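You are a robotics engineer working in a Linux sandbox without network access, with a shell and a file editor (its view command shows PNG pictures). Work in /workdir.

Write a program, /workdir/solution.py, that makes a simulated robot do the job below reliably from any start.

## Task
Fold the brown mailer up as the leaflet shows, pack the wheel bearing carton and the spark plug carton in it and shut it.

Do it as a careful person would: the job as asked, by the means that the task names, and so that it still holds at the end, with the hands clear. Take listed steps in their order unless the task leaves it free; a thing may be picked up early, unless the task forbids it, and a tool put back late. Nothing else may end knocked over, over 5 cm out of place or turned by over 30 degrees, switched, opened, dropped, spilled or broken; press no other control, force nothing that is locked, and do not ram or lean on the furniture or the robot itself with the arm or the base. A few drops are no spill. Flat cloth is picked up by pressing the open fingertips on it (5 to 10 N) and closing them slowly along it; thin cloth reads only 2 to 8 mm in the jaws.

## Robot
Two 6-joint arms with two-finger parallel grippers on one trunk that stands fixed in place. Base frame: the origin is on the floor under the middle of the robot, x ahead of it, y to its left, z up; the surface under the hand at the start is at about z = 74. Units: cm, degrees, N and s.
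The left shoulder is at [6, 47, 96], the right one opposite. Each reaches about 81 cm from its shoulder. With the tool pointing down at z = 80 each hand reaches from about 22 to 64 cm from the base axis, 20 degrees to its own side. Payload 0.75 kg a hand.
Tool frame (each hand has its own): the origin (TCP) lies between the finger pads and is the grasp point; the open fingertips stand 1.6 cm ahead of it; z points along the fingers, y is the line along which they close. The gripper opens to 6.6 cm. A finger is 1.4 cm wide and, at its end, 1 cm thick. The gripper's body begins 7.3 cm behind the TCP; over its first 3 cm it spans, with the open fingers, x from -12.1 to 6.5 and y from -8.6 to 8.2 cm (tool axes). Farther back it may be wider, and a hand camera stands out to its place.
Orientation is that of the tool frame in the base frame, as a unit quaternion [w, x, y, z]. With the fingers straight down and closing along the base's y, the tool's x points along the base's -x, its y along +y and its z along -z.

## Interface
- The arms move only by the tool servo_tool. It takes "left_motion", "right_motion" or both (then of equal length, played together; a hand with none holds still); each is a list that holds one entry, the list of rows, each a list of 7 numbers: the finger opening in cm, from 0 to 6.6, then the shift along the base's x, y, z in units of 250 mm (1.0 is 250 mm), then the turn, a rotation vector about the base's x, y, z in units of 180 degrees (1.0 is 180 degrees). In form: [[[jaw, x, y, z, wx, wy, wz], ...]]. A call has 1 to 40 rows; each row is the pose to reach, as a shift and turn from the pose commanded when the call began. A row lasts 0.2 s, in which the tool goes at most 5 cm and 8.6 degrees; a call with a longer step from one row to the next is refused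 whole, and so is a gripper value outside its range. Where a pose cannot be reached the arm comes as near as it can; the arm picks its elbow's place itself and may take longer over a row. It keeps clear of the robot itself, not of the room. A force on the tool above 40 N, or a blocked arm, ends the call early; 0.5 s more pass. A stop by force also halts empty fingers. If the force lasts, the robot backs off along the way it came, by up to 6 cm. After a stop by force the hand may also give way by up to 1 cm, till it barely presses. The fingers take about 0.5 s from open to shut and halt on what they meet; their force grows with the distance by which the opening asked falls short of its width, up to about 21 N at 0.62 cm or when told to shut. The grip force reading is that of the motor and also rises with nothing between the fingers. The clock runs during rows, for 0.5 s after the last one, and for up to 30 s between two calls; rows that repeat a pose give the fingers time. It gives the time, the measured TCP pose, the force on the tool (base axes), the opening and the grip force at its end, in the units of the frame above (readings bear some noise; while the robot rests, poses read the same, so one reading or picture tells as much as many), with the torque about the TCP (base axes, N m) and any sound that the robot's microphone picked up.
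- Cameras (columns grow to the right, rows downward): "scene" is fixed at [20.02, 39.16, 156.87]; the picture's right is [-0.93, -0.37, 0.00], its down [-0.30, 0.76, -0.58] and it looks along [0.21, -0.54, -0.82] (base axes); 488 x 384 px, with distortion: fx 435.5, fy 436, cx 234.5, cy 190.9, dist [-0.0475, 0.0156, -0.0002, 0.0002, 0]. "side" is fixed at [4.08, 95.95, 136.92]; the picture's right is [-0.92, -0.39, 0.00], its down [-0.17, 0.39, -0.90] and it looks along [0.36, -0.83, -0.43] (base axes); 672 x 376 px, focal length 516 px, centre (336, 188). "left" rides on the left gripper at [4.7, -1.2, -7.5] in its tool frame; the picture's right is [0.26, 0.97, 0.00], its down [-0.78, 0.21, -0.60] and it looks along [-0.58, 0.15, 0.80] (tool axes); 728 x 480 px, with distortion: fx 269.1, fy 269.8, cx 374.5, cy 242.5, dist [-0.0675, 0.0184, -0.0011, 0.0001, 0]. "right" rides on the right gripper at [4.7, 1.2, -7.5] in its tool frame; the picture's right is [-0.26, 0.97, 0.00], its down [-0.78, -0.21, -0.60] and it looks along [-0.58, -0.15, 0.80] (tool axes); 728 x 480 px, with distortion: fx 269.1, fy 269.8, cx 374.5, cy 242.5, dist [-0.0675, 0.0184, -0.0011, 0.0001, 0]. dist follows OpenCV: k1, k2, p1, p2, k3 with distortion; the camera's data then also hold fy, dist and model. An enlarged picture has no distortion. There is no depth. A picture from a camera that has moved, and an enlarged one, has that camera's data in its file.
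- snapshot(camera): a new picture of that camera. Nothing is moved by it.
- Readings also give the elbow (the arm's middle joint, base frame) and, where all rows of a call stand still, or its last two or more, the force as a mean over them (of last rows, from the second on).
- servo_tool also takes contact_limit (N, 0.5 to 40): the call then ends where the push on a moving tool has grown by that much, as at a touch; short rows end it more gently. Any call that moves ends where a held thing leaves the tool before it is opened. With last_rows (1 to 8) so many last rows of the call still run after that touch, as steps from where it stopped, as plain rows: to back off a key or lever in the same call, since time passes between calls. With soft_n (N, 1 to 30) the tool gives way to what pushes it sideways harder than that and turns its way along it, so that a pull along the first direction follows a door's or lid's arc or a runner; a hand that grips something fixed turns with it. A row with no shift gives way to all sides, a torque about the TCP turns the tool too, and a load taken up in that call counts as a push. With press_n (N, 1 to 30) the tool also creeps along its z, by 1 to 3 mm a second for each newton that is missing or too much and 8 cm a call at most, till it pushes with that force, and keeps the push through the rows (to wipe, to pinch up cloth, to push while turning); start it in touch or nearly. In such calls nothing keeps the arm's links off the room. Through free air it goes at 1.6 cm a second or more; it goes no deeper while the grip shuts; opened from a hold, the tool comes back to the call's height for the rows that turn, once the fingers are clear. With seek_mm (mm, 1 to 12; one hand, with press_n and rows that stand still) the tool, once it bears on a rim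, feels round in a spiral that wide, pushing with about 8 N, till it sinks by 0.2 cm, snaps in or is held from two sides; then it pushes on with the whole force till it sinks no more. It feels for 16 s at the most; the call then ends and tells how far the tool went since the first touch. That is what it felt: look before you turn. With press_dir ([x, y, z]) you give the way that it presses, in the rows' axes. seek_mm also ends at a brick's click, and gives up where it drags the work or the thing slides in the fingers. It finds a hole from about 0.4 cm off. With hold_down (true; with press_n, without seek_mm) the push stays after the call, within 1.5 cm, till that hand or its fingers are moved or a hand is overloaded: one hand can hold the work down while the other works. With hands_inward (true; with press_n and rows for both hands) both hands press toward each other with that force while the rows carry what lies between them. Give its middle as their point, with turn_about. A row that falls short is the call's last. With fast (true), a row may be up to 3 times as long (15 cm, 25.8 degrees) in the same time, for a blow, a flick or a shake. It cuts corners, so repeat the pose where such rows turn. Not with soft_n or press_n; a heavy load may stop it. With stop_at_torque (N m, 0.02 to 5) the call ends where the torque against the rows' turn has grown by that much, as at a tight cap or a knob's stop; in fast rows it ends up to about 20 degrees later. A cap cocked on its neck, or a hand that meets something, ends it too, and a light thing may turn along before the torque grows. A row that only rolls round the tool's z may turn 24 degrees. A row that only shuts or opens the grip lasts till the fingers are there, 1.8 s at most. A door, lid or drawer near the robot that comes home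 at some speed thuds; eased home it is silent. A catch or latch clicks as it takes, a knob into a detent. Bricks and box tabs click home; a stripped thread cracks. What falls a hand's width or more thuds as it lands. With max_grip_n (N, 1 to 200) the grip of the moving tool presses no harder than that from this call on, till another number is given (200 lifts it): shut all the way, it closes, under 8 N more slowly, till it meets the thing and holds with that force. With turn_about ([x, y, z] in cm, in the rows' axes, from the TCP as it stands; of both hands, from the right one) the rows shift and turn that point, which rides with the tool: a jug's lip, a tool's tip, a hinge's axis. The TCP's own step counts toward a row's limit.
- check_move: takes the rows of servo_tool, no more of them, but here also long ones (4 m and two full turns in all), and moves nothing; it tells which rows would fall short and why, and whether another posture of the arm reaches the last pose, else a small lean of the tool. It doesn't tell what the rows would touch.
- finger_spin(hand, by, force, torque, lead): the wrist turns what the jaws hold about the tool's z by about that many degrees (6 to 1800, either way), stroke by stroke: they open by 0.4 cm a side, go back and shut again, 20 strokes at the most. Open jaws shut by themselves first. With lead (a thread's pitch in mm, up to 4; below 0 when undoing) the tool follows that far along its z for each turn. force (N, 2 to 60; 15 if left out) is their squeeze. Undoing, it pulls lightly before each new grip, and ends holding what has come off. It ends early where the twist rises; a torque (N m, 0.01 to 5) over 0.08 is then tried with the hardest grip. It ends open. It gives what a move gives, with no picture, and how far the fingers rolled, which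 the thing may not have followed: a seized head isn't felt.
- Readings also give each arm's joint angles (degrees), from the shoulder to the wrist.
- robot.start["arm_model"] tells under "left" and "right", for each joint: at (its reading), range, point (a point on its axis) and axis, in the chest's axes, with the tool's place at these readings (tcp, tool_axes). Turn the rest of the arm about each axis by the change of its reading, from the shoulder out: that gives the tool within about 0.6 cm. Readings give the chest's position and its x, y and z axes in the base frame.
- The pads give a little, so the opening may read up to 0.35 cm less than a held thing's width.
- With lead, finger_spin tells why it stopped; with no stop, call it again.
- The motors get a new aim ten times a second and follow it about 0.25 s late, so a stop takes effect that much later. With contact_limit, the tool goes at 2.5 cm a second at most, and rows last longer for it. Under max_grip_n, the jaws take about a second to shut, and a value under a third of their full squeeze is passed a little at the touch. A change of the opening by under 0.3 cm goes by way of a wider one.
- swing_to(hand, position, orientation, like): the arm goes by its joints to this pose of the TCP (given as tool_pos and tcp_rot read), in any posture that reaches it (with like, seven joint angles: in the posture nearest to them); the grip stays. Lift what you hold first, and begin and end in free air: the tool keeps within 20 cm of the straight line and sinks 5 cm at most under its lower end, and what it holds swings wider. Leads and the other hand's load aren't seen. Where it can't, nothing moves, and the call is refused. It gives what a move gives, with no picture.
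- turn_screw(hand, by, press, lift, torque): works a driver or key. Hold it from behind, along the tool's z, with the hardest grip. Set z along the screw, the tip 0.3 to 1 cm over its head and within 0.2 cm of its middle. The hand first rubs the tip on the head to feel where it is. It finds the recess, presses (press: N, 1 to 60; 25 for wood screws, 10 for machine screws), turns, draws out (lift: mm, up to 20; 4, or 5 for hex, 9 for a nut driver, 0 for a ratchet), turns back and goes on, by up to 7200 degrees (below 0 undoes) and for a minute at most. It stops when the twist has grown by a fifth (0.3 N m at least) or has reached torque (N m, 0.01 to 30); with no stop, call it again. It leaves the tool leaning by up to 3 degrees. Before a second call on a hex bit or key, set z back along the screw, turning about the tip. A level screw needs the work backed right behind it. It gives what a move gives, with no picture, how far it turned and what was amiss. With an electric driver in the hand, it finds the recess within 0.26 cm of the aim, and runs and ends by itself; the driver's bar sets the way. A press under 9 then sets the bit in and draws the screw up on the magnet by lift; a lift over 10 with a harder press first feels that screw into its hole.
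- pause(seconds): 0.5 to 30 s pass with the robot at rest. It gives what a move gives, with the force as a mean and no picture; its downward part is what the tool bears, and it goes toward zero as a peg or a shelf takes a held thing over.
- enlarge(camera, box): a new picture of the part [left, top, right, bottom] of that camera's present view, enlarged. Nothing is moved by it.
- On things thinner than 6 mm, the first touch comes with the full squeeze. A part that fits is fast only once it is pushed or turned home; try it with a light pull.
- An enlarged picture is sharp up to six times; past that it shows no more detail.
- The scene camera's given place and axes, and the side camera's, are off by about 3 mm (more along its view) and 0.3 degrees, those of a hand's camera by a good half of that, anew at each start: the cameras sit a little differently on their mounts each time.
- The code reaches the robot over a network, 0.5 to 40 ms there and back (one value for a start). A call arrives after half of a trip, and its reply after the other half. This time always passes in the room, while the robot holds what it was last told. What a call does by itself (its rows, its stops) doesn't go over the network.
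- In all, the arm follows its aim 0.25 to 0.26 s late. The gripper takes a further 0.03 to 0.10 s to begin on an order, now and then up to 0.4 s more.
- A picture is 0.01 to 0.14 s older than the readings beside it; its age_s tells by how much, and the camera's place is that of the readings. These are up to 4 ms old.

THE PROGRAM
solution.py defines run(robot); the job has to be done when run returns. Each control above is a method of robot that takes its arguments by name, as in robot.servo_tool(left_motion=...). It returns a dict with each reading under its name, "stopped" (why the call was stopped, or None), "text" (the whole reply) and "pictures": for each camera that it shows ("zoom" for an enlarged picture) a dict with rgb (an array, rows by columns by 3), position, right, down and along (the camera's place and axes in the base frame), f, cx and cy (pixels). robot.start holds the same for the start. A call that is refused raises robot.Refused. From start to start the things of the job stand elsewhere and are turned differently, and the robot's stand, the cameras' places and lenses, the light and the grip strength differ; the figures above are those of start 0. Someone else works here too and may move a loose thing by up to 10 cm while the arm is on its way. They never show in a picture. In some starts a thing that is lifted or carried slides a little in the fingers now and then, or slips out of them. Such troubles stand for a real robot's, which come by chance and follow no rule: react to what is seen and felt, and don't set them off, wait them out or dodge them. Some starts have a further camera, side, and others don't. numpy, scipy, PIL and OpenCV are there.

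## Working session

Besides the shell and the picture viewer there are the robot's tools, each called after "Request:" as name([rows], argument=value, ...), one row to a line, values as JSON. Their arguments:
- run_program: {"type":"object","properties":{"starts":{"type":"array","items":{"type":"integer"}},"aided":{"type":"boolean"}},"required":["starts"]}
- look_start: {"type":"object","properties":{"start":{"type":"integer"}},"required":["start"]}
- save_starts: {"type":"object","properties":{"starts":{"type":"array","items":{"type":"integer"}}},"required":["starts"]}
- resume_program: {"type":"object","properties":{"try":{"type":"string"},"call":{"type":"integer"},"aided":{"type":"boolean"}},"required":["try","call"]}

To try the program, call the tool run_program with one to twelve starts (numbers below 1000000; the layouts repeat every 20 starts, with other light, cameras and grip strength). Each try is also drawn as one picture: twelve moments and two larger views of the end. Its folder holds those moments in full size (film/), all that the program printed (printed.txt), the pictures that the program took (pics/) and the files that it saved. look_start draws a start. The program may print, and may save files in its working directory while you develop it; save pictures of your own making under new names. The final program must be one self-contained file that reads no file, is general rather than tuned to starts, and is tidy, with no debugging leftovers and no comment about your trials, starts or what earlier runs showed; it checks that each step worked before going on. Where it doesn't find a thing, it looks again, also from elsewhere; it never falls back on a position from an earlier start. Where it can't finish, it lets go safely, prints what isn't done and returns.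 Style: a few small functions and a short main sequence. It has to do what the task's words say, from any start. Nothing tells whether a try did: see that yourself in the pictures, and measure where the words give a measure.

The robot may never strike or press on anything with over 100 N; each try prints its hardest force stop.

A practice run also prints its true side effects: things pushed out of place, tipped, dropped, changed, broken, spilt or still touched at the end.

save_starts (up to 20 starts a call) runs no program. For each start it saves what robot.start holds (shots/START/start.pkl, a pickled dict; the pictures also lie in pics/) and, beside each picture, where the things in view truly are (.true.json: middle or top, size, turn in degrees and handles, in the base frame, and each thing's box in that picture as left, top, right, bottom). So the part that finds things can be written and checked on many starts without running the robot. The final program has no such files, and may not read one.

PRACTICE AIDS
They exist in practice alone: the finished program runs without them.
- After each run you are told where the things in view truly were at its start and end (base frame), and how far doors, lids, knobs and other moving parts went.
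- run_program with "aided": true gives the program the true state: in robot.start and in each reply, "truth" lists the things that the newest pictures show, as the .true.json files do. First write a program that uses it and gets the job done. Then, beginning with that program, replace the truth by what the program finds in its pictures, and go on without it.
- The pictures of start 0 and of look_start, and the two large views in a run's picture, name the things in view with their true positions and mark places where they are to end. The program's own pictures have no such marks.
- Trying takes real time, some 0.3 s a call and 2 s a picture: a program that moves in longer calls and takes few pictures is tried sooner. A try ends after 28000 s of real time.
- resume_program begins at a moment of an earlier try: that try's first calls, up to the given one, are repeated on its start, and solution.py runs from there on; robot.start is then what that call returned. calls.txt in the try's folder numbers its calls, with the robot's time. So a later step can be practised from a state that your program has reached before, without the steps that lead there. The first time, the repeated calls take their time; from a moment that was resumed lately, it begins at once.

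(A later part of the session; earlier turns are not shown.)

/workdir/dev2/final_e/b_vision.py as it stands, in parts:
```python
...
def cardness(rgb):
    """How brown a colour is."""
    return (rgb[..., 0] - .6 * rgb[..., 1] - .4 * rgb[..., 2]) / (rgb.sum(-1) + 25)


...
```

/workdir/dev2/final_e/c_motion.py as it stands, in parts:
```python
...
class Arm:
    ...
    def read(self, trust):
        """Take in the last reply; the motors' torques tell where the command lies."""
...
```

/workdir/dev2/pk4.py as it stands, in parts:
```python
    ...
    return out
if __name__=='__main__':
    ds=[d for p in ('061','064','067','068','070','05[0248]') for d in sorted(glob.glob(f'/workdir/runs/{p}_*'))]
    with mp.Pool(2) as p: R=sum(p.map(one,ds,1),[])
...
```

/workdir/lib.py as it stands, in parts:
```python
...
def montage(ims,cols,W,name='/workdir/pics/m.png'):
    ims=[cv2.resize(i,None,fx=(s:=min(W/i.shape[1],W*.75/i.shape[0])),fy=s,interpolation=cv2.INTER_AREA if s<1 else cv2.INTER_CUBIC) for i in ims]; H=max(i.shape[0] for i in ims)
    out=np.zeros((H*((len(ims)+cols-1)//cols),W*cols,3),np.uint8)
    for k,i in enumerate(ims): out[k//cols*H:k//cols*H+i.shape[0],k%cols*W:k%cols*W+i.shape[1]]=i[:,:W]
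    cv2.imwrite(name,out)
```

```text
truly, at the end (base frame, cm): brown mailer middle [38.8, 0.9, 74.1], turned -91.0 degrees; wheel bearing carton middle [38.3, -3.5, 75.0], turned -1.0 degrees; brown mailer inside top [39.2, 0.9, 74.2], turned -91.0 degrees; spark plug carton middle [40.8, 3.2, 75.2], turned 96.0 degrees; brown mailer left wall top middle [38.9, 9.3, 80.0], turned to 92.9 degrees (shut 90.0, open 0.0); brown mailer right wall top middle [38.6, -7.5, 80.0], turned to 87.8 degrees (shut 90.0, open 0.0); brown mailer left outer wall middle [38.9, 9.5, 77.1], turned to 89.6 degrees (shut 90.0, open 0.0); brown mailer left front ear middle [36.3, 9.3, 76.9], turned to 89.4 degrees (shut 90.0, open 0.0); brown mailer left lid wing middle [39.0, 8.6, 77.6], turned to 92.0 degrees (shut 90.0, open 0.0); brown mailer left inner wall middle [38.9, 9.0, 77.1], turned to 86.4 degrees (shut 90.0, open 0.0); brown mailer left back ear middle [41.5, 9.2, 76.8], turned to 89.4 degrees (shut 90.0, open 0.0); brown mailer right outer wall middle [38.6, -7.7, 77.1], turned to 89.5 degrees (shut 90.0, open 0.0); brown mailer right lid wing middle [38.7, -6.8, 77.6], turned to 91.4 degrees (shut 90.0, open 0.0); brown mailer right front ear middle [35.9, -7.4, 76.9], turned to 89.4 degrees (shut 90.0, open 0.0); brown mailer right inner wall middle [38.6, -7.2, 77.1], turned to 91.5 degrees (shut 90.0, open 0.0); brown mailer right back ear middle [41.2, -7.5, 76.8], turned to 89.4 degrees (shut 90.0, open 0.0)
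truly, parts that move: brown mailer right inner wall turns from 90 (shut) to 0 (open) degrees: -0 at the start, -0.1 to 108 on the way, 91.5 at the end; brown mailer right wall top turns from 90 (shut) to 0 (open) degrees: -0 at the start, -0.4 to 94.5 on the way, 87.8 at the end; brown mailer right back ear turns from 90 (shut) to 0 (open) degrees: 0 at the start, -12 to 141.9 on the way, 89.4 at the end; brown mailer right outer wall turns from 90 (shut) to 0 (open) degrees: -0 at the start, -1.2 to 90.6 on the way, 89.5 at the end; brown mailer right lid wing turns from 90 (shut) to 0 (open) degrees: 0 at the start, -12.1 to 154.9 on the way, 91.4 at the end; brown mailer front wall turns from 90 (shut) to 0 (open) degrees: 0 at the start, 0 to 142.1 on the way, 89.4 at the end; brown mailer left front ear turns from 90 (shut) to 0 (open) degrees: -0 at the start, -4.6 to 144.6 on the way, 89.4 at the end; brown mailer right front ear turns from 90 (shut) to 0 (open) degrees: -0 at the start, -5.5 to 141.3 on the way, 89.4 at the end
The mailer is packed and shut.

start 134: the program ran to its end; ended at 1221 s after 631 calls; force stops 0; side effects: none; picture: runs/071_start134/film.png
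truly, at the start (base frame, cm): brown mailer middle [33.1, 4.8, 74.1], turned -128.0 degrees; wheel bearing carton middle [49.6, -16.5, 74.9], turned -70.0 degrees; brown mailer inside top [33.4, 4.5, 74.2], turned -128.0 degrees; spark plug carton middle [40.9, -24.7, 75.0], turned 162.0 degrees; brown mailer front wall middle [27.2, 9.4, 74.1], turned to -0.0 degrees (shut 90.0, open 0.0); brown mailer right front ear middle [20.9, 1.3, 74.1], turned to 0.0 degrees (shut 90.0, open 0.0); brown mailer left front ear middle [33.8, 17.4, 74.1], turned to -0.0 degrees (shut 90.0, open 0.0); brown mailer right outer wall middle [25.9, -4.3, 74.1], turned to 0.0 degrees (shut 90.0, open 0.0); brown mailer left outer wall middle [40.3, 13.8, 74.1], turned to -0.0 degrees (shut 90.0, open 0.0); brown mailer back wall middle [39.0, 0.1, 74.1], turned to -0.0 degrees (shut 90.0, open 0.0); brown mailer right wall top middle [24.0, -6.8, 74.1], turned to -0.0 degrees (shut 90.0, open 0.0); brown mailer left wall top middle [42.3, 16.3, 74.1], turned to -0.0 degrees (shut 90.0, open 0.0); brown mailer right lid wing middle [38.7, -12.3, 74.1], turned to 0.0 degrees (shut 90.0, open 0.0); brown mailer right back ear middle [32.5, -7.9, 74.1], turned to 0.0 degrees (shut 90.0, open 0.0); brown mailer left back ear middle [45.3, 8.3, 74.1], turned to 0.0 degrees (shut 90.0, open 0.0); brown mailer right inner wall middle [22.0, -9.2, 74.1], turned to -0.0 degrees (shut 90.0, open 0.0)
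truly, at the end (base frame, cm): brown mailer middle [37.9, 1.0, 74.1], turned -89.0 degrees; wheel bearing carton middle [37.1, -3.5, 75.0], turned 91.0 degrees; brown mailer inside top [38.3, 1.0, 74.2], turned -89.0 degrees; spark plug carton middle [39.8, 3.3, 75.2], turned -85.0 degrees; brown mailer left wall top middle [37.7, 9.3, 80.0], turned to 89.5 degrees (shut 90.0, open 0.0); brown mailer right wall top middle [38.1, -7.4, 80.0], turned to 87.1 degrees (shut 90.0, open 0.0); brown mailer left outer wall middle [37.7, 9.6, 77.1], turned to 89.5 degrees (shut 90.0, open 0.0); brown mailer left lid wing middle [37.8, 8.6, 77.6], turned to 92.5 degrees (shut 90.0, open 0.0); brown mailer left front ear middle [35.1, 9.3, 76.9], turned to 89.4 degrees (shut 90.0, open 0.0); brown mailer left inner wall middle [37.7, 9.1, 77.1], turned to 89.8 degrees (shut 90.0, open 0.0); brown mailer left back ear middle [40.3, 9.4, 76.8], turned to 89.4 degrees (shut 90.0, open 0.0); brown mailer right outer wall middle [38.1, -7.6, 77.1], turned to 89.5 degrees (shut 90.0, open 0.0); brown mailer right front ear middle [35.5, -7.5, 76.9], turned to 89.4 degrees (shut 90.0, open 0.0); brown mailer right lid wing middle [38.2, -6.7, 77.6], turned to 91.3 degrees (shut 90.0, open 0.0); brown mailer right inner wall middle [38.1, -7.1, 77.2], turned to 92.2 degrees (shut 90.0, open 0.0); brown mailer right back ear middle [40.7, -7.3, 76.8], turned to 89.4 degrees (shut 90.0, open 0.0)
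truly, parts that move: brown mailer front wall turns from 90 (shut) to 0 (open) degrees: -0 at the start, -0 to 142 on the way, 89.2 at the end; brown mailer right front ear turns from 90 (shut) to 0 (open) degrees: 0 at the start, -5.3 to 147 on the way, 89.4 at the end; brown mailer left front ear turns from 90 (shut) to 0 (open) degrees: -0 at the start, -4.5 to 143.5 on the way, 89.4 at the end; brown mailer right outer wall turns from 90 (shut) to 0 (open) degrees: 0 at the start, -1.4 to 90.2 on the way, 89.5 at the end; brown mailer left outer wall turns from 90 (shut) to 0 (open) degrees: -0 at the start, -1.2 to 90.4 on the way, 89.5 at the end; brown mailer back wall turns from 90 (shut) to 0 (open) degrees: -0 at the start, -0.6 to 151.6 on the way, 91 at the end; brown mailer right wall top turns from 90 (shut) to 0 (open) degrees: -0 at the start, -0 to 90.3 on the way, 87.1 at the end; brown mailer left wall top turns from 90 (shut) to 0 (open) degrees: -0 at the start, -0 to 103.8 on the way, 89.5 at the end
The mailer is packed and shut.

start 135: the program ran to its end; ended at 1176 s after 651 calls; force stops 0; side effects: none; picture: runs/071_start135/film.png
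truly, at the start (base frame, cm): brown mailer middle [36.1, -6.1, 74.1], turned -117.0 degrees; wheel bearing carton middle [37.3, -27.7, 74.8], turned -66.0 degrees; brown mailer inside top [36.5, -6.3, 74.2], turned -117.0 degrees; spark plug carton middle [24.8, -29.2, 75.0], turned 75.0 degrees; brown mailer left front ear middle [34.2, 6.5, 74.1], turned to -0.0 degrees (shut 90.0, open 0.0); brown mailer left outer wall middle [41.4, 4.2, 74.1], turned to -0.0 degrees (shut 90.0, open 0.0); brown mailer front wall middle [29.4, -2.7, 74.1], turned to 0.0 degrees (shut 90.0, open 0.0); brown mailer left wall top middle [42.8, 7.1, 74.1], turned to -0.0 degrees (shut 90.0, open 0.0); brown mailer left inner wall middle [44.2, 9.8, 74.1], turned to -0.0 degrees (shut 90.0, open 0.0); brown mailer left back ear middle [47.4, -0.2, 74.1], turned to 0.0 degrees (shut 90.0, open 0.0); brown mailer back wall middle [42.9, -9.5, 74.1], turned to -0.0 degrees (shut 90.0, open 0.0); brown mailer right front ear middle [24.9, -12.0, 74.1], turned to -0.0 degrees (shut 90.0, open 0.0); brown mailer right outer wall middle [30.9, -16.4, 74.1], turned to -0.0 degrees (shut 90.0, open 0.0); brown mailer left lid wing middle [54.0, -4.0, 74.1], turned to 0.0 degrees (shut 90.0, open 0.0); brown mailer lid middle [49.5, -12.9, 74.1], turned to -0.0 degrees (shut 90.0, open 0.0); brown mailer right back ear middle [38.0, -18.6, 74.1], turned to 0.0 degrees (shut 90.0, open 0.0)
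truly, at the end (base frame, cm): brown mailer middle [37.3, 0.7, 74.1], turned -89.0 degrees; wheel bearing carton middle [36.9, -3.7, 75.0], turned 91.0 degrees; brown mailer inside top [37.7, 0.7, 74.2], turned -89.0 degrees; spark plug carton middle [39.6, 3.1, 75.2], turned 93.0 degrees; brown mailer left wall top middle [37.2, 9.1, 80.0], turned to 92.4 degrees (shut 90.0, open 0.0); brown mailer right wall top middle [37.4, -7.7, 80.0], turned to 87.8 degrees (shut 90.0, open 0.0); brown mailer left outer wall middle [37.2, 9.3, 77.1], turned to 89.5 degrees (shut 90.0, open 0.0); brown mailer left lid wing middle [37.3, 8.4, 77.6], turned to 92.2 degrees (shut 90.0, open 0.0); brown mailer left front ear middle [34.6, 9.1, 76.9], turned to 89.4 degrees (shut 90.0, open 0.0); brown mailer left inner wall middle [37.2, 8.8, 77.1], turned to 86.9 degrees (shut 90.0, open 0.0); brown mailer left back ear middle [39.8, 9.1, 76.8], turned to 89.4 degrees (shut 90.0, open 0.0); brown mailer right outer wall middle [37.4, -7.9, 77.1], turned to 89.5 degrees (shut 90.0, open 0.0); brown mailer right lid wing middle [37.4, -7.1, 77.6], turned to 89.0 degrees (shut 90.0, open 0.0); brown mailer right front ear middle [34.7, -7.7, 76.9], turned to 89.4 degrees (shut 90.0, open 0.0); brown mailer right inner wall middle [37.4, -7.4, 77.1], turned to 91.5 degrees (shut 90.0, open 0.0); brown mailer right back ear middle [39.9, -7.6, 76.8], turned to 89.4 degrees (shut 90.0, open 0.0)
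truly, parts that move: brown mailer left front ear turns from 90 (shut) to 0 (open) degrees: -0 at the start, -5 to 143.6 on the way, 89.4 at the end; brown mailer left outer wall turns from 90 (shut) to 0 (open) degrees: -0 at the start, -1.4 to 90.4 on the way, 89.5 at the end; brown mailer front wall turns from 90 (shut) to 0 (open) degrees: 0 at the start, 0 to 142.4 on the way, 89.2 at the end; brown mailer left wall top turns from 90 (shut) to 0 (open) degrees: -0 at the start, -0.1 to 103.7 on the way, 92.4 at the end; brown mailer left inner wall turns from 90 (shut) to 0 (open) degrees: -0 at the start, -0 to 107.7 on the way, 86.9 at the end; brown mailer left back ear turns from 90 (shut) to 0 (open) degrees: 0 at the start, -23.3 to 138.2 on the way, 89.4 at the end; brown mailer back wall turns from 90 (shut) to 0 (open) degrees: -0 at the start, -0.5 to 150.5 on the way, 91.1 at the end; brown mailer right front ear turns from 90 (shut) to 0 (open) degrees: -0 at the start, -5.5 to 145.7 on the way, 89.4 at the end
The mailer is packed and shut.

start 136: the program ran to its end; ended at 1439 s after 834 calls; force stops 0; side effects: none; picture: runs/071_start136/film.png
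truly, at the start (base frame, cm): brown mailer middle [39.8, 0.0, 74.1], turned 40.0 degrees; wheel bearing carton middle [50.5, -17.5, 74.8], turned 149.0 degrees; brown mailer inside top [39.6, 0.3, 74.2], turned 40.0 degrees; spark plug carton middle [26.1, -23.6, 75.0], turned -95.0 degrees; brown mailer left front ear middle [36.7, -12.3, 74.1], turned to -0.0 degrees (shut 90.0, open 0.0); brown mailer left inner wall middle [26.2, -11.5, 74.1], turned to -0.0 degrees (shut 90.0, open 0.0); brown mailer left wall top middle [28.6, -9.5, 74.1], turned to -0.0 degrees (shut 90.0, open 0.0); brown mailer left back ear middle [27.2, -1.0, 74.1], turned to 0.0 degrees (shut 90.0, open 0.0); brown mailer back wall middle [35.0, 5.8, 74.1], turned to -0.0 degrees (shut 90.0, open 0.0); brown mailer left outer wall middle [31.0, -7.4, 74.1], turned to -0.0 degrees (shut 90.0, open 0.0); brown mailer left lid wing middle [22.6, 5.1, 74.1], turned to 0.0 degrees (shut 90.0, open 0.0); brown mailer lid middle [30.2, 11.5, 74.1], turned to -0.0 degrees (shut 90.0, open 0.0); brown mailer front wall middle [44.7, -5.7, 74.1], turned to 0.0 degrees (shut 90.0, open 0.0); brown mailer tuck flap middle [25.6, 16.9, 74.1], turned to -0.0 degrees (shut 90.0, open 0.0); brown mailer right back ear middle [43.0, 12.3, 74.1], turned to 0.0 degrees (shut 90.0, open 0.0); brown mailer right lid wing middle [37.7, 17.9, 74.1], turned to 0.0 degrees (shut 90.0, open 0.0)
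truly, at the end (base frame, cm): brown mailer middle [38.2, 0.6, 74.1], turned -89.0 degrees; wheel bearing carton middle [37.8, -3.9, 75.0], turned -91.0 degrees; brown mailer inside top [38.6, 0.6, 74.2], turned -89.0 degrees; spark plug carton middle [40.1, 3.0, 75.2], turned -86.0 degrees; brown mailer left wall top middle [38.0, 8.9, 80.0], turned to 92.7 degrees (shut 90.0, open 0.0); brown mailer right wall top middle [38.4, -7.8, 80.0], turned to 89.5 degrees (shut 90.0, open 0.0); brown mailer left outer wall middle [38.0, 9.2, 77.1], turned to 89.6 degrees (shut 90.0, open 0.0); brown mailer left lid wing middle [38.1, 8.2, 77.6], turned to 92.2 degrees (shut 90.0, open 0.0); brown mailer left front ear middle [35.4, 8.9, 76.9], turned to 89.4 degrees (shut 90.0, open 0.0); brown mailer left inner wall middle [38.1, 8.7, 77.1], turned to 86.6 degrees (shut 90.0, open 0.0); brown mailer left back ear middle [40.6, 9.0, 76.8], turned to 89.4 degrees (shut 90.0, open 0.0); brown mailer right outer wall middle [38.4, -8.0, 77.1], turned to 89.5 degrees (shut 90.0, open 0.0); brown mailer right front ear middle [35.7, -7.8, 76.9], turned to 89.4 degrees (shut 90.0, open 0.0); brown mailer right lid wing middle [38.4, -7.1, 77.6], turned to 91.1 degrees (shut 90.0, open 0.0); brown mailer right inner wall middle [38.4, -7.5, 77.1], turned to 89.8 degrees (shut 90.0, open 0.0); brown mailer right back ear middle [40.9, -7.7, 76.8], turned to 89.4 degrees (shut 90.0, open 0.0)
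truly, parts that move: brown mailer left front ear turns from 90 (shut) to 0 (open) degrees: -0 at the start, -4.6 to 143.9 on the way, 89.4 at the end; brown mailer left inner wall turns from 90 (shut) to 0 (open) degrees: -0 at the start, -0 to 108.2 on the way, 86.6 at the end; brown mailer left wall top turns from 90 (shut) to 0 (open) degrees: -0 at the start, -0.5 to 103.3 on the way, 92.7 at the end; brown mailer left back ear turns from 90 (shut) to 0 (open) degrees: 0 at the start, -27.5 to 139.5 on the way, 89.4 at the end; brown mailer back wall turns from 90 (shut) to 0 (open) degrees: -0 at the start, -0.7 to 151.8 on the way, 91.2 at the end; brown mailer left outer wall turns from 90 (shut) to 0 (open) degrees: -0 at the start, -1.5 to 90.4 on the way, 89.6 at the end; brown mailer left lid wing turns from 90 (shut) to 0 (open) degrees: 0 at the start, -1.3 to 154.7 on the way, 92.2 at the end; brown mailer lid turns from 90 (shut) to 0 (open) degrees: -0 at the start, -3.5 to 91.5 on the way, 91.5 at the end
set aside spark plug carton: the carton is not in the fingers
raise front: the front crease stands at 2 degrees
The mailer is packed and shut.

start 137: the program ran to its end; ended at 1261 s after 712 calls; force stops 0; side effects: none; picture: runs/071_start137/film.png
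truly, at the start (base frame, cm): brown mailer middle [42.1, 11.3, 74.1], turned -159.0 degrees; wheel bearing carton middle [41.1, -21.5, 74.8], turned -74.0 degrees; brown mailer inside top [42.3, 11.0, 74.2], turned -159.0 degrees; spark plug carton middle [31.9, -21.0, 75.0], turned -16.0 degrees; brown mailer right front ear middle [29.9, 14.5, 74.1], turned to -0.0 degrees (shut 90.0, open 0.0); brown mailer right lid wing middle [38.3, -6.2, 74.1], turned to 0.0 degrees (shut 90.0, open 0.0); brown mailer front wall middle [39.4, 18.4, 74.1], turned to 0.0 degrees (shut 90.0, open 0.0); brown mailer right outer wall middle [31.4, 7.2, 74.1], turned to -0.0 degrees (shut 90.0, open 0.0); brown mailer right wall top middle [28.4, 6.0, 74.1], turned to -0.0 degrees (shut 90.0, open 0.0); brown mailer right inner wall middle [25.5, 4.9, 74.1], turned to -0.0 degrees (shut 90.0, open 0.0); brown mailer right back ear middle [35.2, 0.8, 74.1], turned to 0.0 degrees (shut 90.0, open 0.0); brown mailer tuck flap middle [50.1, -9.3, 74.1], turned to -0.0 degrees (shut 90.0, open 0.0); brown mailer lid middle [47.5, -2.6, 74.1], turned to -0.0 degrees (shut 90.0, open 0.0); brown mailer back wall middle [44.9, 4.3, 74.1], turned to -0.0 degrees (shut 90.0, open 0.0); brown mailer left front ear middle [49.1, 21.9, 74.1], turned to -0.0 degrees (shut 90.0, open 0.0); brown mailer left outer wall middle [52.9, 15.5, 74.1], turned to -0.0 degrees (shut 90.0, open 0.0)
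truly, at the end (base frame, cm): brown mailer middle [37.7, 1.1, 74.1], turned -88.0 degrees; wheel bearing carton middle [37.5, -3.5, 75.0], turned 88.0 degrees; brown mailer inside top [38.1, 1.1, 74.2], turned -88.0 degrees; spark plug carton middle [40.1, 3.2, 75.2], turned 97.0 degrees; brown mailer left wall top middle [37.4, 9.5, 80.0], turned to 92.2 degrees (shut 90.0, open 0.0); brown mailer right wall top middle [38.1, -7.3, 80.0], turned to 90.6 degrees (shut 90.0, open 0.0); brown mailer left outer wall middle [37.4, 9.7, 77.1], turned to 89.5 degrees (shut 90.0, open 0.0); brown mailer left lid wing middle [37.5, 8.8, 77.6], turned to 92.5 degrees (shut 90.0, open 0.0); brown mailer left inner wall middle [37.4, 9.2, 77.1], turned to 87.0 degrees (shut 90.0, open 0.0); brown mailer left front ear middle [34.7, 9.3, 76.9], turned to 89.4 degrees (shut 90.0, open 0.0); brown mailer left back ear middle [39.9, 9.6, 76.8], turned to 89.4 degrees (shut 90.0, open 0.0); brown mailer right outer wall middle [38.1, -7.5, 77.1], turned to 89.5 degrees (shut 90.0, open 0.0); brown mailer right front ear middle [35.4, -7.4, 76.9], turned to 89.4 degrees (shut 90.0, open 0.0); brown mailer right lid wing middle [38.1, -6.6, 77.6], turned to 91.6 degrees (shut 90.0, open 0.0); brown mailer right inner wall middle [38.1, -7.0, 77.1], turned to 88.7 degrees (shut 90.0, open 0.0); brown mailer right back ear middle [40.7, -7.1, 76.8], turned to 89.4 degrees (shut 90.0, open 0.0)
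truly, parts that move: brown mailer right front ear turns from 90 (shut) to 0 (open) degrees: -0 at the start, -5.8 to 141.2 on the way, 89.4 at the end; brown mailer right lid wing turns from 90 (shut) to 0 (open) degrees: 0 at the start, -11.8 to 154.5 on the way, 91.6 at the end; brown mailer front wall turns from 90 (shut) to 0 (open) degrees: 0 at the start, 0 to 142.4 on the way, 89.2 at the end; brown mailer right outer wall turns from 90 (shut) to 0 (open) degrees: -0 at the start, -1.1 to 90.3 on the way, 89.5 at the end; brown mailer right wall top turns from 90 (shut) to 0 (open) degrees: -0 at the start, -0 to 93 on the way, 90.6 at the end; brown mailer right inner wall turns from 90 (shut) to 0 (open) degrees: -0 at the start, -0 to 108.5 on the way, 88.7 at the end; brown mailer right back ear turns from 90 (shut) to 0 (open) degrees: 0 at the start, -12.6 to 136.5 on the way, 89.4 at the end; brown mailer tuck flap turns from 90 (shut) to 0 (open) degrees: -0 at the start, -0.6 to 117 on the way, 88.1 at the end
The mailer is packed and shut.

start 138: the program ran to its end; ended at 1173 s after 620 calls; force stops 0; side effects: none; picture: runs/071_start138/film.png
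truly, at the start (base frame, cm): brown mailer middle [33.3, -0.6, 74.1], turned -94.0 degrees; wheel bearing carton middle [47.2, -22.3, 74.8], turned 144.0 degrees; brown mailer inside top [33.7, -0.7, 74.2], turned -94.0 degrees; spark plug carton middle [37.2, -27.1, 75.0], turned 60.0 degrees; brown mailer left outer wall middle [34.0, 10.9, 74.1], turned to -0.0 degrees (shut 90.0, open 0.0); brown mailer left back ear middle [41.3, 9.2, 74.1], turned to 0.0 degrees (shut 90.0, open 0.0); brown mailer back wall middle [40.8, -1.1, 74.1], turned to -0.0 degrees (shut 90.0, open 0.0); brown mailer left wall top middle [34.2, 14.1, 74.1], turned to -0.0 degrees (shut 90.0, open 0.0); brown mailer left front ear middle [26.6, 10.2, 74.1], turned to -0.0 degrees (shut 90.0, open 0.0); brown mailer front wall middle [25.8, -0.1, 74.1], turned to 0.0 degrees (shut 90.0, open 0.0); brown mailer left inner wall middle [34.5, 17.2, 74.1], turned to -0.0 degrees (shut 90.0, open 0.0); brown mailer left lid wing middle [48.9, 8.3, 74.1], turned to 0.0 degrees (shut 90.0, open 0.0); brown mailer lid middle [48.2, -1.6, 74.1], turned to -0.0 degrees (shut 90.0, open 0.0); brown mailer right back ear middle [39.9, -11.4, 74.1], turned to 0.0 degrees (shut 90.0, open 0.0); brown mailer right outer wall middle [32.5, -12.1, 74.1], turned to -0.0 degrees (shut 90.0, open 0.0); brown mailer right front ear middle [25.2, -10.4, 74.1], turned to -0.0 degrees (shut 90.0, open 0.0)
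truly, at the end (base frame, cm): brown mailer middle [37.5, 1.0, 74.1], turned -89.0 degrees; wheel bearing carton middle [36.7, -3.6, 75.0], turned -90.0 degrees; brown mailer inside top [37.9, 1.0, 74.2], turned -89.0 degrees; spark plug carton middle [39.6, 3.3, 75.2], turned 95.0 degrees; brown mailer left wall top middle [37.4, 9.4, 80.0], turned to 85.9 degrees (shut 90.0, open 0.0); brown mailer right wall top middle [37.7, -7.4, 80.0], turned to 92.1 degrees (shut 90.0, open 0.0); brown mailer left outer wall middle [37.3, 9.6, 77.1], turned to 89.5 degrees (shut 90.0, open 0.0); brown mailer left lid wing middle [37.4, 8.7, 77.6], turned to 91.2 degrees (shut 90.0, open 0.0); brown mailer left front ear middle [34.7, 9.3, 76.9], turned to 89.4 degrees (shut 90.0, open 0.0); brown mailer left inner wall middle [37.4, 9.1, 77.2], turned to 93.4 degrees (shut 90.0, open 0.0); brown mailer left back ear middle [39.9, 9.4, 76.8], turned to 89.4 degrees (shut 90.0, open 0.0); brown mailer right outer wall middle [37.7, -7.6, 77.1], turned to 89.5 degrees (shut 90.0, open 0.0); brown mailer right front ear middle [35.0, -7.4, 76.9], turned to 89.4 degrees (shut 90.0, open 0.0); brown mailer right lid wing middle [37.7, -6.7, 77.6], turned to 92.3 degrees (shut 90.0, open 0.0); brown mailer right inner wall middle [37.7, -7.1, 77.1], turned to 87.1 degrees (shut 90.0, open 0.0); brown mailer right back ear middle [40.2, -7.3, 76.8], turned to 89.4 degrees (shut 90.0, open 0.0)
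truly, parts that move: brown mailer left outer wall turns from 90 (shut) to 0 (open) degrees: -0 at the start, -1.2 to 90.3 on the way, 89.5 at the end; brown mailer left back ear turns from 90 (shut) to 0 (open) degrees: 0 at the start, -27.6 to 142.8 on the way, 89.4 at the end; brown mailer back wall turns from 90 (shut) to 0 (open) degrees: -0 at the start, -0.8 to 152.8 on the way, 91.1 at the end; brown mailer left wall top turns from 90 (shut) to 0 (open) degrees: -0 at the start, -0 to 87.2 on the way, 85.9 at the end; brown mailer left front ear turns from 90 (shut) to 0 (open) degrees: -0 at the start, -3.8 to 144.5 on the way, 89.4 at the end; brown mailer front wall turns from 90 (shut) to 0 (open) degrees: 0 at the start, 0 to 141.4 on the way, 89.2 at the end; brown mailer left inner wall turns from 90 (shut) to 0 (open) degrees: -0 at the start, -0 to 108.1 on the way, 93.4 at the end; brown mailer left lid wing turns from 90 (shut) to 0 (open) degrees: 0 at the start, -0.9 to 154.3 on the way, 91.2 at the end
The mailer is packed and shut.

start 139: the program ran to its end; ended at 1185 s after 663 calls; force stops 0; side effects: none; picture: runs/071_start139/film.png
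truly, at the start (base frame, cm): brown mailer middle [31.6, 7.1, 74.1], turned -100.0 degrees; wheel bearing carton middle [42.6, -21.5, 74.8], turned -89.0 degrees; brown mailer inside top [32.0, 7.0, 74.2], turned -100.0 degrees; spark plug carton middle [28.3, -24.4, 75.0], turned 108.0 degrees; brown mailer back wall middle [39.1, 5.8, 74.1], turned to -0.0 degrees (shut 90.0, open 0.0); brown mailer front wall middle [24.2, 8.4, 74.1], turned to 0.0 degrees (shut 90.0, open 0.0); brown mailer left outer wall middle [33.6, 18.5, 74.1], turned to -0.0 degrees (shut 90.0, open 0.0); brown mailer left back ear middle [40.7, 16.0, 74.1], turned to 0.0 degrees (shut 90.0, open 0.0); brown mailer left front ear middle [26.2, 18.5, 74.1], turned to -0.0 degrees (shut 90.0, open 0.0); brown mailer left wall top middle [34.2, 21.6, 74.1], turned to -0.0 degrees (shut 90.0, open 0.0); brown mailer lid middle [46.4, 4.5, 74.1], turned to -0.0 degrees (shut 90.0, open 0.0); brown mailer right back ear middle [37.1, -4.4, 74.1], turned to 0.0 degrees (shut 90.0, open 0.0); brown mailer right outer wall middle [29.6, -4.3, 74.1], turned to -0.0 degrees (shut 90.0, open 0.0); brown mailer left lid wing middle [48.1, 14.2, 74.1], turned to 0.0 degrees (shut 90.0, open 0.0); brown mailer right front ear middle [22.6, -1.8, 74.1], turned to -0.0 degrees (shut 90.0, open 0.0); brown mailer left inner wall middle [34.7, 24.6, 74.1], turned to -0.0 degrees (shut 90.0, open 0.0)
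truly, at the end (base frame, cm): brown mailer middle [37.6, 1.3, 74.1], turned -88.0 degrees; wheel bearing carton middle [37.3, -3.1, 75.0], turned 92.0 degrees; brown mailer inside top [38.0, 1.3, 74.2], turned -88.0 degrees; spark plug carton middle [39.7, 3.8, 75.2], turned 99.0 degrees; brown mailer left wall top middle [37.4, 9.6, 80.0], turned to 86.2 degrees (shut 90.0, open 0.0); brown mailer right wall top middle [37.9, -7.1, 80.0], turned to 89.6 degrees (shut 90.0, open 0.0); brown mailer left outer wall middle [37.4, 9.9, 77.1], turned to 89.5 degrees (shut 90.0, open 0.0); brown mailer left lid wing middle [37.5, 9.0, 77.6], turned to 91.4 degrees (shut 90.0, open 0.0); brown mailer left front ear middle [34.7, 9.5, 76.9], turned to 89.4 degrees (shut 90.0, open 0.0); brown mailer left inner wall middle [37.4, 9.3, 77.2], turned to 93.1 degrees (shut 90.0, open 0.0); brown mailer left back ear middle [39.9, 9.7, 76.8], turned to 89.4 degrees (shut 90.0, open 0.0); brown mailer right front ear middle [35.2, -7.2, 76.9], turned to 89.4 degrees (shut 90.0, open 0.0); brown mailer right outer wall middle [37.9, -7.3, 77.1], turned to 89.5 degrees (shut 90.0, open 0.0); brown mailer right lid wing middle [37.9, -6.4, 77.6], turned to 93.1 degrees (shut 90.0, open 0.0); brown mailer right inner wall middle [37.9, -6.8, 77.1], turned to 89.7 degrees (shut 90.0, open 0.0); brown mailer right back ear middle [40.5, -7.0, 76.8], turned to 89.4 degrees (shut 90.0, open 0.0)
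truly, parts that move: brown mailer back wall turns from 90 (shut) to 0 (open) degrees: -0 at the start, -0.6 to 152.8 on the way, 91 at the end; brown mailer front wall turns from 90 (shut) to 0 (open) degrees: 0 at the start, 0 to 141.7 on the way, 89.2 at the end; brown mailer left outer wall turns from 90 (shut) to 0 (open) degrees: -0 at the start, -1.3 to 90.1 on the way, 89.5 at the end; brown mailer left back ear turns from 90 (shut) to 0 (open) degrees: 0 at the start, -27.5 to 138.4 on the way, 89.4 at the end; brown mailer left front ear turns from 90 (shut) to 0 (open) degrees: -0 at the start, -4.2 to 143.2 on the way, 89.4 at the end; brown mailer left wall top turns from 90 (shut) to 0 (open) degrees: -0 at the start, -0 to 87.8 on the way, 86.2 at the end; brown mailer lid turns from 90 (shut) to 0 (open) degrees: -0 at the start, -1.9 to 91.6 on the way, 91.6 at the end; brown mailer right back ear turns from 90 (shut) to 0 (open) degrees: 0 at the start, -13.4 to 137.5 on the way, 89.4 at the end
The mailer is packed and shut.
```

```bash
cd /workdir; ls runs/071_start130/pics/*.png | head -12; grep -n "def cardness" -A3 src/b_vision.py; python3 - <<'E'
from lib import *
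fs=sorted(glob.glob('runs/071_start130/pics/*.png'),key=lambda f:int(os.path.basename(f).split('_')[0]))
fs=[f for f in fs if '/000_' not in f][:4]
ims=[]
for f in fs:
    im=cv2.imread(f); c=cardness(cv2.GaussianBlur(im[...,::-1].astype('f'),(0,0),.7)); t=np.median(c); print(f,np.percentile(c,[5,25,50,75,95]).round(3))
    ims+= [im, np.repeat((np.clip(np.minimum((c-t)/.085,2.8-(c-t)/.085),0,1)*255).astype(np.uint8)[...,None],3,-1)]
montage(ims,4,330)
E
```

```text
runs/071_start130/pics/000_left.png
runs/071_start130/pics/000_right.png
runs/071_start130/pics/000_scene.png
runs/071_start130/pics/000_side.png
runs/071_start130/pics/007_scene.png
runs/071_start130/pics/008_side.png
runs/071_start130/pics/009_left.png
runs/071_start130/pics/010_right.png
runs/071_start130/pics/013_scene.png
runs/071_start130/pics/014_side.png
runs/071_start130/pics/015_left.png
runs/071_start130/pics/016_right.png
23:def cardness(rgb):
24-    """How brown a colour is."""
25-    return (rgb[..., 0] - .6 * rgb[..., 1] - .4 * rgb[..., 2]) / (rgb.sum(-1) + 25)
26-
runs/071_start130/pics/007_scene.png [-0.1   0.01  0.02  0.04  0.1 ]
runs/071_start130/pics/008_side.png [0.   0.01 0.02 0.04 0.09]
runs/071_start130/pics/009_left.png [0.01 0.02 0.04 0.05 0.09]
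runs/071_start130/pics/010_right.png [0.01 0.03 0.04 0.05 0.13]
```

View /workdir/pics/m.png

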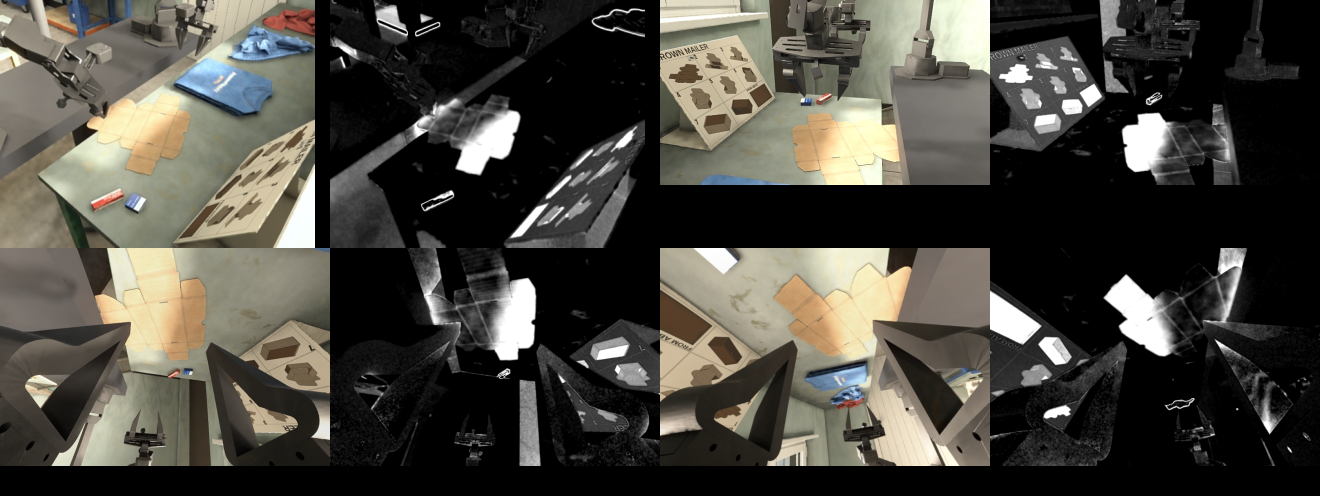

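```bash
cd /workdir; python3 - <<'E'
from lib import *
d='runs/071_start130/pics/'
for f,pts in (('009_left.png',[(250,150),(300,200),(330,150),(400,170),(430,150),(330,60),(250,60),(260,250),(300,260),(480,150),(420,50)]),('010_right.png',[(300,120),(350,150),(420,120),(480,100),(500,70),(420,30),(380,40),(460,15),(250,160)]),('007_scene.png',[(170,195),(200,190),(230,185),(280,185),(230,245),(150,225),(215,140),(180,220),(300,240)])):
    im=cv2.imread(d+f)[...,::-1]; print(f,[tuple(int(x) for x in im[y,x]) for x,y in pts])
ims=[cv2.imread(d+f) for f in ('009_left.png','010_right.png')]
cv2.imwrite('pics/z.png',np.hstack([i[:300,100:650] for i in ims]))
E
sed -n 102,184p src/b_vision.py; sed -n 215,243p src/b_vision.py
```

```text
009_left.png [(246, 227, 175), (242, 231, 183), (239, 218, 167), (187, 145, 99), (184, 142, 96), (243, 219, 174), (227, 227, 202), (126, 114, 94), (165, 161, 137), (146, 145, 128), (172, 172, 151)]
010_right.png [(195, 152, 105), (210, 165, 116), (245, 234, 183), (249, 235, 185), (243, 216, 164), (244, 244, 219), (240, 238, 216), (238, 237, 209), (187, 181, 160)]
007_scene.png [(253, 243, 190), (246, 230, 178), (253, 240, 187), (200, 159, 109), (186, 149, 104), (236, 243, 215), (197, 183, 159), (245, 241, 199), (139, 143, 122)]
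    def render(self, room, T=None, scale=1):
        """The mailer's silhouette, given its outlines in the room."""
        T = self.T if T is None else T
        mask = np.zeros(np.round(A(self.rgb.shape[:2]) * scale).astype(int), np.uint8)
        ahead = (room - T[:3, 3]) @ T[:3, 2] > 1
        pixels = np.round(((self.project(room[ahead], T) + .5) * scale - .5) * 8).astype(np.int32)
        cuts = np.searchsorted(RIM_PANEL[ahead], range(len(PANELS) + 1))
        for start, end in zip(cuts, cuts[1:]):
            if end > start + 2:
                cv2.fillPoly(mask, [pixels[start:end]], 1, shift=3)
        return mask

    def contour(self, state, T):
        """The edge points that lie on the silhouette: panel, blank point, pixel and outward normal."""
        inner = EDGE + ALONG * .1
        room = in_room(state, inner)
        middle, ahead, beside, above = (self.project(in_room(state, inner + d), T) for d in
                                        (0, ALONG * .05, np.cross(ALONG, UP) * .05, UP * .05))
        normal = (ahead - middle)[:, ::-1] * [1, -1]
        normal *= (np.sign(((beside - middle) * normal).sum(1)) / (norm(normal) + 1e-9))[:, None]
        points = inner + np.sign(((above - middle) * normal).sum(1))[:, None] * UP * THICK / 2
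        pixels = self.project(in_room(state, points), T)
        outside = pixels[:, None] + normal[:, None] * A([2, 4, 6])[:, None]
        silhouette = self.render(outlines(state), T, 2).astype('f')
        covered = sample(silhouette, outside * 2 + .5).max(1) + sample(self.robot, outside).max(1)
        keep = (covered == 0) & ((room - T[:3, 3]) @ T[:3, 2] > 3)
        return EDGE_PANEL[keep], points[keep], pixels[keep], normal[keep]

    def match(self, state, T, reach):
        """The contour's points, each moved to the strongest card edge within reach (pixels)."""
        panel, points, pixels, normal = self.contour(state, T)
        if not len(panel):
            return panel, points, pixels, normal
        steps, k = np.arange(-reach - 3, reach + 4), np.arange(len(panel))
        line = pixels[:, None] + normal[:, None] * steps[:, None]
        card = sample(self.card, line)
        drop = (card[:, 1:-5] + card[:, 2:-4] - card[:, 4:-2] - card[:, 5:-1]) / 2
        drop = np.nan_to_num(drop * (sample(self.robot, line)[:, 6:] == 0))
        best = np.argmax(drop * (1 - .4 * (steps[3:-3] / reach) ** 2), 1)
        i = np.clip(best, 1, 2 * reach - 1)
        bend = np.minimum(drop[k, i - 1] - 2 * drop[k, i] + drop[k, i + 1], -1e-6)
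        shift = i - reach + np.clip((drop[k, i - 1] - drop[k, i + 1]) / 2 / bend, -1, 1)
        keep = (drop[k, best] > .25) & (best == i)
        return panel[keep], points[keep], (pixels + normal * shift[:, None])[keep], normal[keep]

    def pixel_size(self, point):
        return norm(point - self.T[:3, 3]) / self.picture['f']


def fit(views, known, spread, reaches):
    """Adjust the entries of known (mailer state and calibration) that spread names, so that the silhouettes fit.

    Returns the adjusted entries and the share of the expected contour that was found."""
    sigma = np.concatenate([np.atleast_1d(s) for s in spread.values()])
    cuts = np.cumsum([np.size(s) for s in spread.values()])[:-1]

    def varied(x):
        parts = np.split(x * sigma, cuts)
        return {**known, **{key: known[key] + d.reshape(np.shape(known[key])) for key, d in zip(spread, parts)}}

    def misses(x, found):
        now = varied(x)
        panel, points, pixels, normal = map(np.concatenate, zip(*found))
        rooms = np.split(in_room(now, points, panel), np.cumsum([len(f[0]) for f in found])[:-1])
        return ((np.concatenate([v.project(r, v.pose(now)) for v, r in zip(views, rooms)]) - pixels) * normal).sum(1)

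    x = np.zeros(len(sigma))
    for reach in reaches:
        now = varied(x)
        found = [v.match(now, v.pose(now), reach) for v in views]
        miss = misses(x, found)
        slope = np.stack([(misses(x + d * 1e-3, found) - miss) * 1e3 for d in np.eye(len(x))], 1)
        step = 0 * x
        for widen in np.linspace(3, 1, 10):
            scale = max(reach / 6, 1) * widen
            weight = .1 / (scale ** 2 + (miss + slope @ step) ** 2)
            step = -np.linalg.solve(slope.T * weight @ slope + np.eye(len(x)), slope.T @ (weight * miss) + x)
        x = x + step
    now = varied(x)
    expected = sum(len(v.contour(now, v.pose(now))[0]) for v in views)
    return now, (abs(misses(x, found)) < 2).sum() / (expected + 20)


def measure(views, expected, cal, changed):
    """The mailer's state and the share of its contour that was found; bolder guesses are tried while that is low."""
    def refine(state, reaches=(12, 6, 3)):
        spread = {name: 8 if name in changed or state[name] != expected[name] else 2 + 2 * (name == 'back') for name in CREASES}
        spread.update({view.camera + ' mount': np.repeat((.06, .2) if view.camera in SIDE else (.03, .04), 3) for view in views})
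        known, agreement = fit(views, {**cal, **state}, {**spread, 'x': .7, 'y': .7, 'yaw': 3}, reaches)
        return {key: float(known[key]) for key in state}, agreement

    best = refine(search(views, expected, expected, changed, changed))
    for guess in (lambda: refine(expected, (20, 12, 6, 3)), lambda: refine(search(views, best[0], expected, changed, CREASES)),
                  lambda: refine(search(views, expected, expected, CREASES, CREASES))):
        if best[1] < .92:
            best = max(best, guess(), key=lambda result: result[1] + .02 * (result is best))
    return best


def ear_stands_out(view, state, name):
    """An ear before other card has no silhouette, so this goes by the brightness along its free edge."""
    free = (EDGE_PANEL == [*PANELS].index(name)) & (abs(EDGE[:, :2]) > [8.8, 5.2]).all(1)

    def contrast(angle):
        T = place({**state, name: angle})[name]
        at, ahead = (view.project(apply(T, EDGE[free] + d * ALONG[free])) for d in (0, .05))
        normal = (ahead - at)[:, ::-1] * [1, -1] / norm(ahead - at)[:, None]
        shade = np.log(sample(view.rgb, at[:, None] + normal[:, None] * np.arange(-2, 3)[:, None]).sum(-1) + 30)
        return np.nan_to_num(np.minimum(np.ptp(shade, axis=1) / .2, 1), nan=.5).mean()

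    return max(map(contrast, range(-10, 66, 3))) > max(map(contrast, range(77, 108, 3))) + .35
```

View /workdir/pics/z.png

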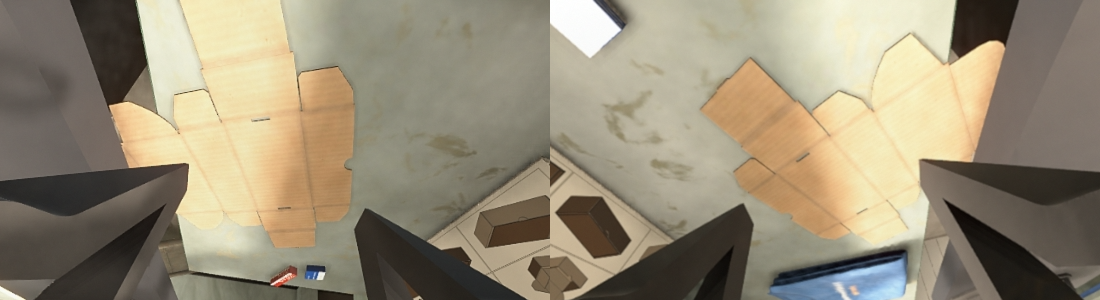

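```bash
cd /workdir; python3 - <<'E'
p='src/b_vision.py'; s=open(p).read()
a='''    """How brown a colour is."""
    return (rgb[..., 0] - .6 * rgb[..., 1] - .4 * rgb[..., 2]) / (rgb.sum(-1) + 25)
'''
b='''    """How brown a picture's colours are; red that is overexposed is restored from green and blue."""
    red, green, blue = np.moveaxis(rgb, -1, 0)
    yellow = (green - blue) / (green + blue + 25)
    restored = green * np.minimum(1 + 4.5 * (yellow - np.median(yellow)), 1.28)
    red = red + np.maximum(restored - red, 0) * np.clip(np.minimum(red - 222, green - 192) / 12, 0, 1)
    return (red - .6 * green - .4 * blue) / (red + green + blue + 25)
'''
assert a in s; open(p,'w').write(s.replace(a,b))
E
grep -n "cardness(" src/*.py; cat > dev2/ox.py <<'E'
import sys; sys.path.insert(0,'/workdir'); from lib import *
import multiprocessing as mp
cv2.setNumThreads(1)
def old(rgb): return (rgb[..., 0] - .6 * rgb[..., 1] - .4 * rgb[..., 2]) / (rgb.sum(-1) + 25)
def one(d):
    fs=sorted(glob.glob(d+'/pics/*.png'),key=lambda f:int(os.path.basename(f).split('_')[0]))[4::13]; o=[]
    for f in fs:
        rgb=cv2.GaussianBlur(cv2.imread(f)[...,::-1].astype('f'),(0,0),.7); o.append(((cardness(rgb)-old(rgb)>.02).mean(),f))
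    return max(o),np.mean([x[0] for x in o])
def card(c): t=np.median(c); return np.repeat((np.clip(np.minimum((c-t)/.085,2.8-(c-t)/.085),0,1)*255).astype(np.uint8)[...,None],3,-1)
if __name__=='__main__':
    ds=[d for p in ('061','064','067','068','070','071') for d in sorted(glob.glob(f'/workdir/runs/{p}_*'))]
    with mp.Pool(2) as p: R=sorted(p.map(one,ds,1),reverse=True)
    print([(r[0][1].split('/')[3][9:],round(r[0][0],3),round(r[1],3)) for r in R[:16]]); ims=[]
    for f in [f'/workdir/runs/071_start130/pics/{n}.png' for n in ('007_scene','009_left','010_right')]+[r[0][1] for r in R if '130' not in r[0][1].split('/')[3]][:7]:
        im=cv2.imread(f); rgb=cv2.GaussianBlur(im[...,::-1].astype('f'),(0,0),.7); ims+=[im,card(old(rgb)),card(cardness(rgb))]
    montage(ims,6,230)
E
time python3 dev2/ox.py
```

```text
src/b_vision.py:23:def cardness(rgb):
src/b_vision.py:59:        self.T, colour = self.pose(cal), cardness(self.rgb)
src/b_vision.py:276:            mask, colour, free = view.render(outlines(state)), cardness(view.rgb), view.robot == 0
[('90', np.float64(0.255), np.float64(0.018)), ('136', np.float64(0.144), np.float64(0.015)), ('84', np.float64(0.141), np.float64(0.011)), ('133', np.float64(0.138), np.float64(0.012)), ('115', np.float64(0.106), np.float64(0.014)), ('130', np.float64(0.071), np.float64(0.052)), ('96', np.float64(0.064), np.float64(0.009)), ('129', np.float64(0.063), np.float64(0.03)), ('89', np.float64(0.054), np.float64(0.015)), ('94', np.float64(0.054), np.float64(0.011)), ('123', np.float64(0.048), np.float64(0.006)), ('102', np.float64(0.04), np.float64(0.006)), ('134', np.float64(0.037), np.float64(0.003)), ('122', np.float64(0.029), np.float64(0.005)), ('108', np.float64(0.028), np.float64(0.002)), ('110', np.float64(0.027), np.float64(0.001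))]
real	0m23.104s
user	0m33.241s
sys	0m2.967s
```

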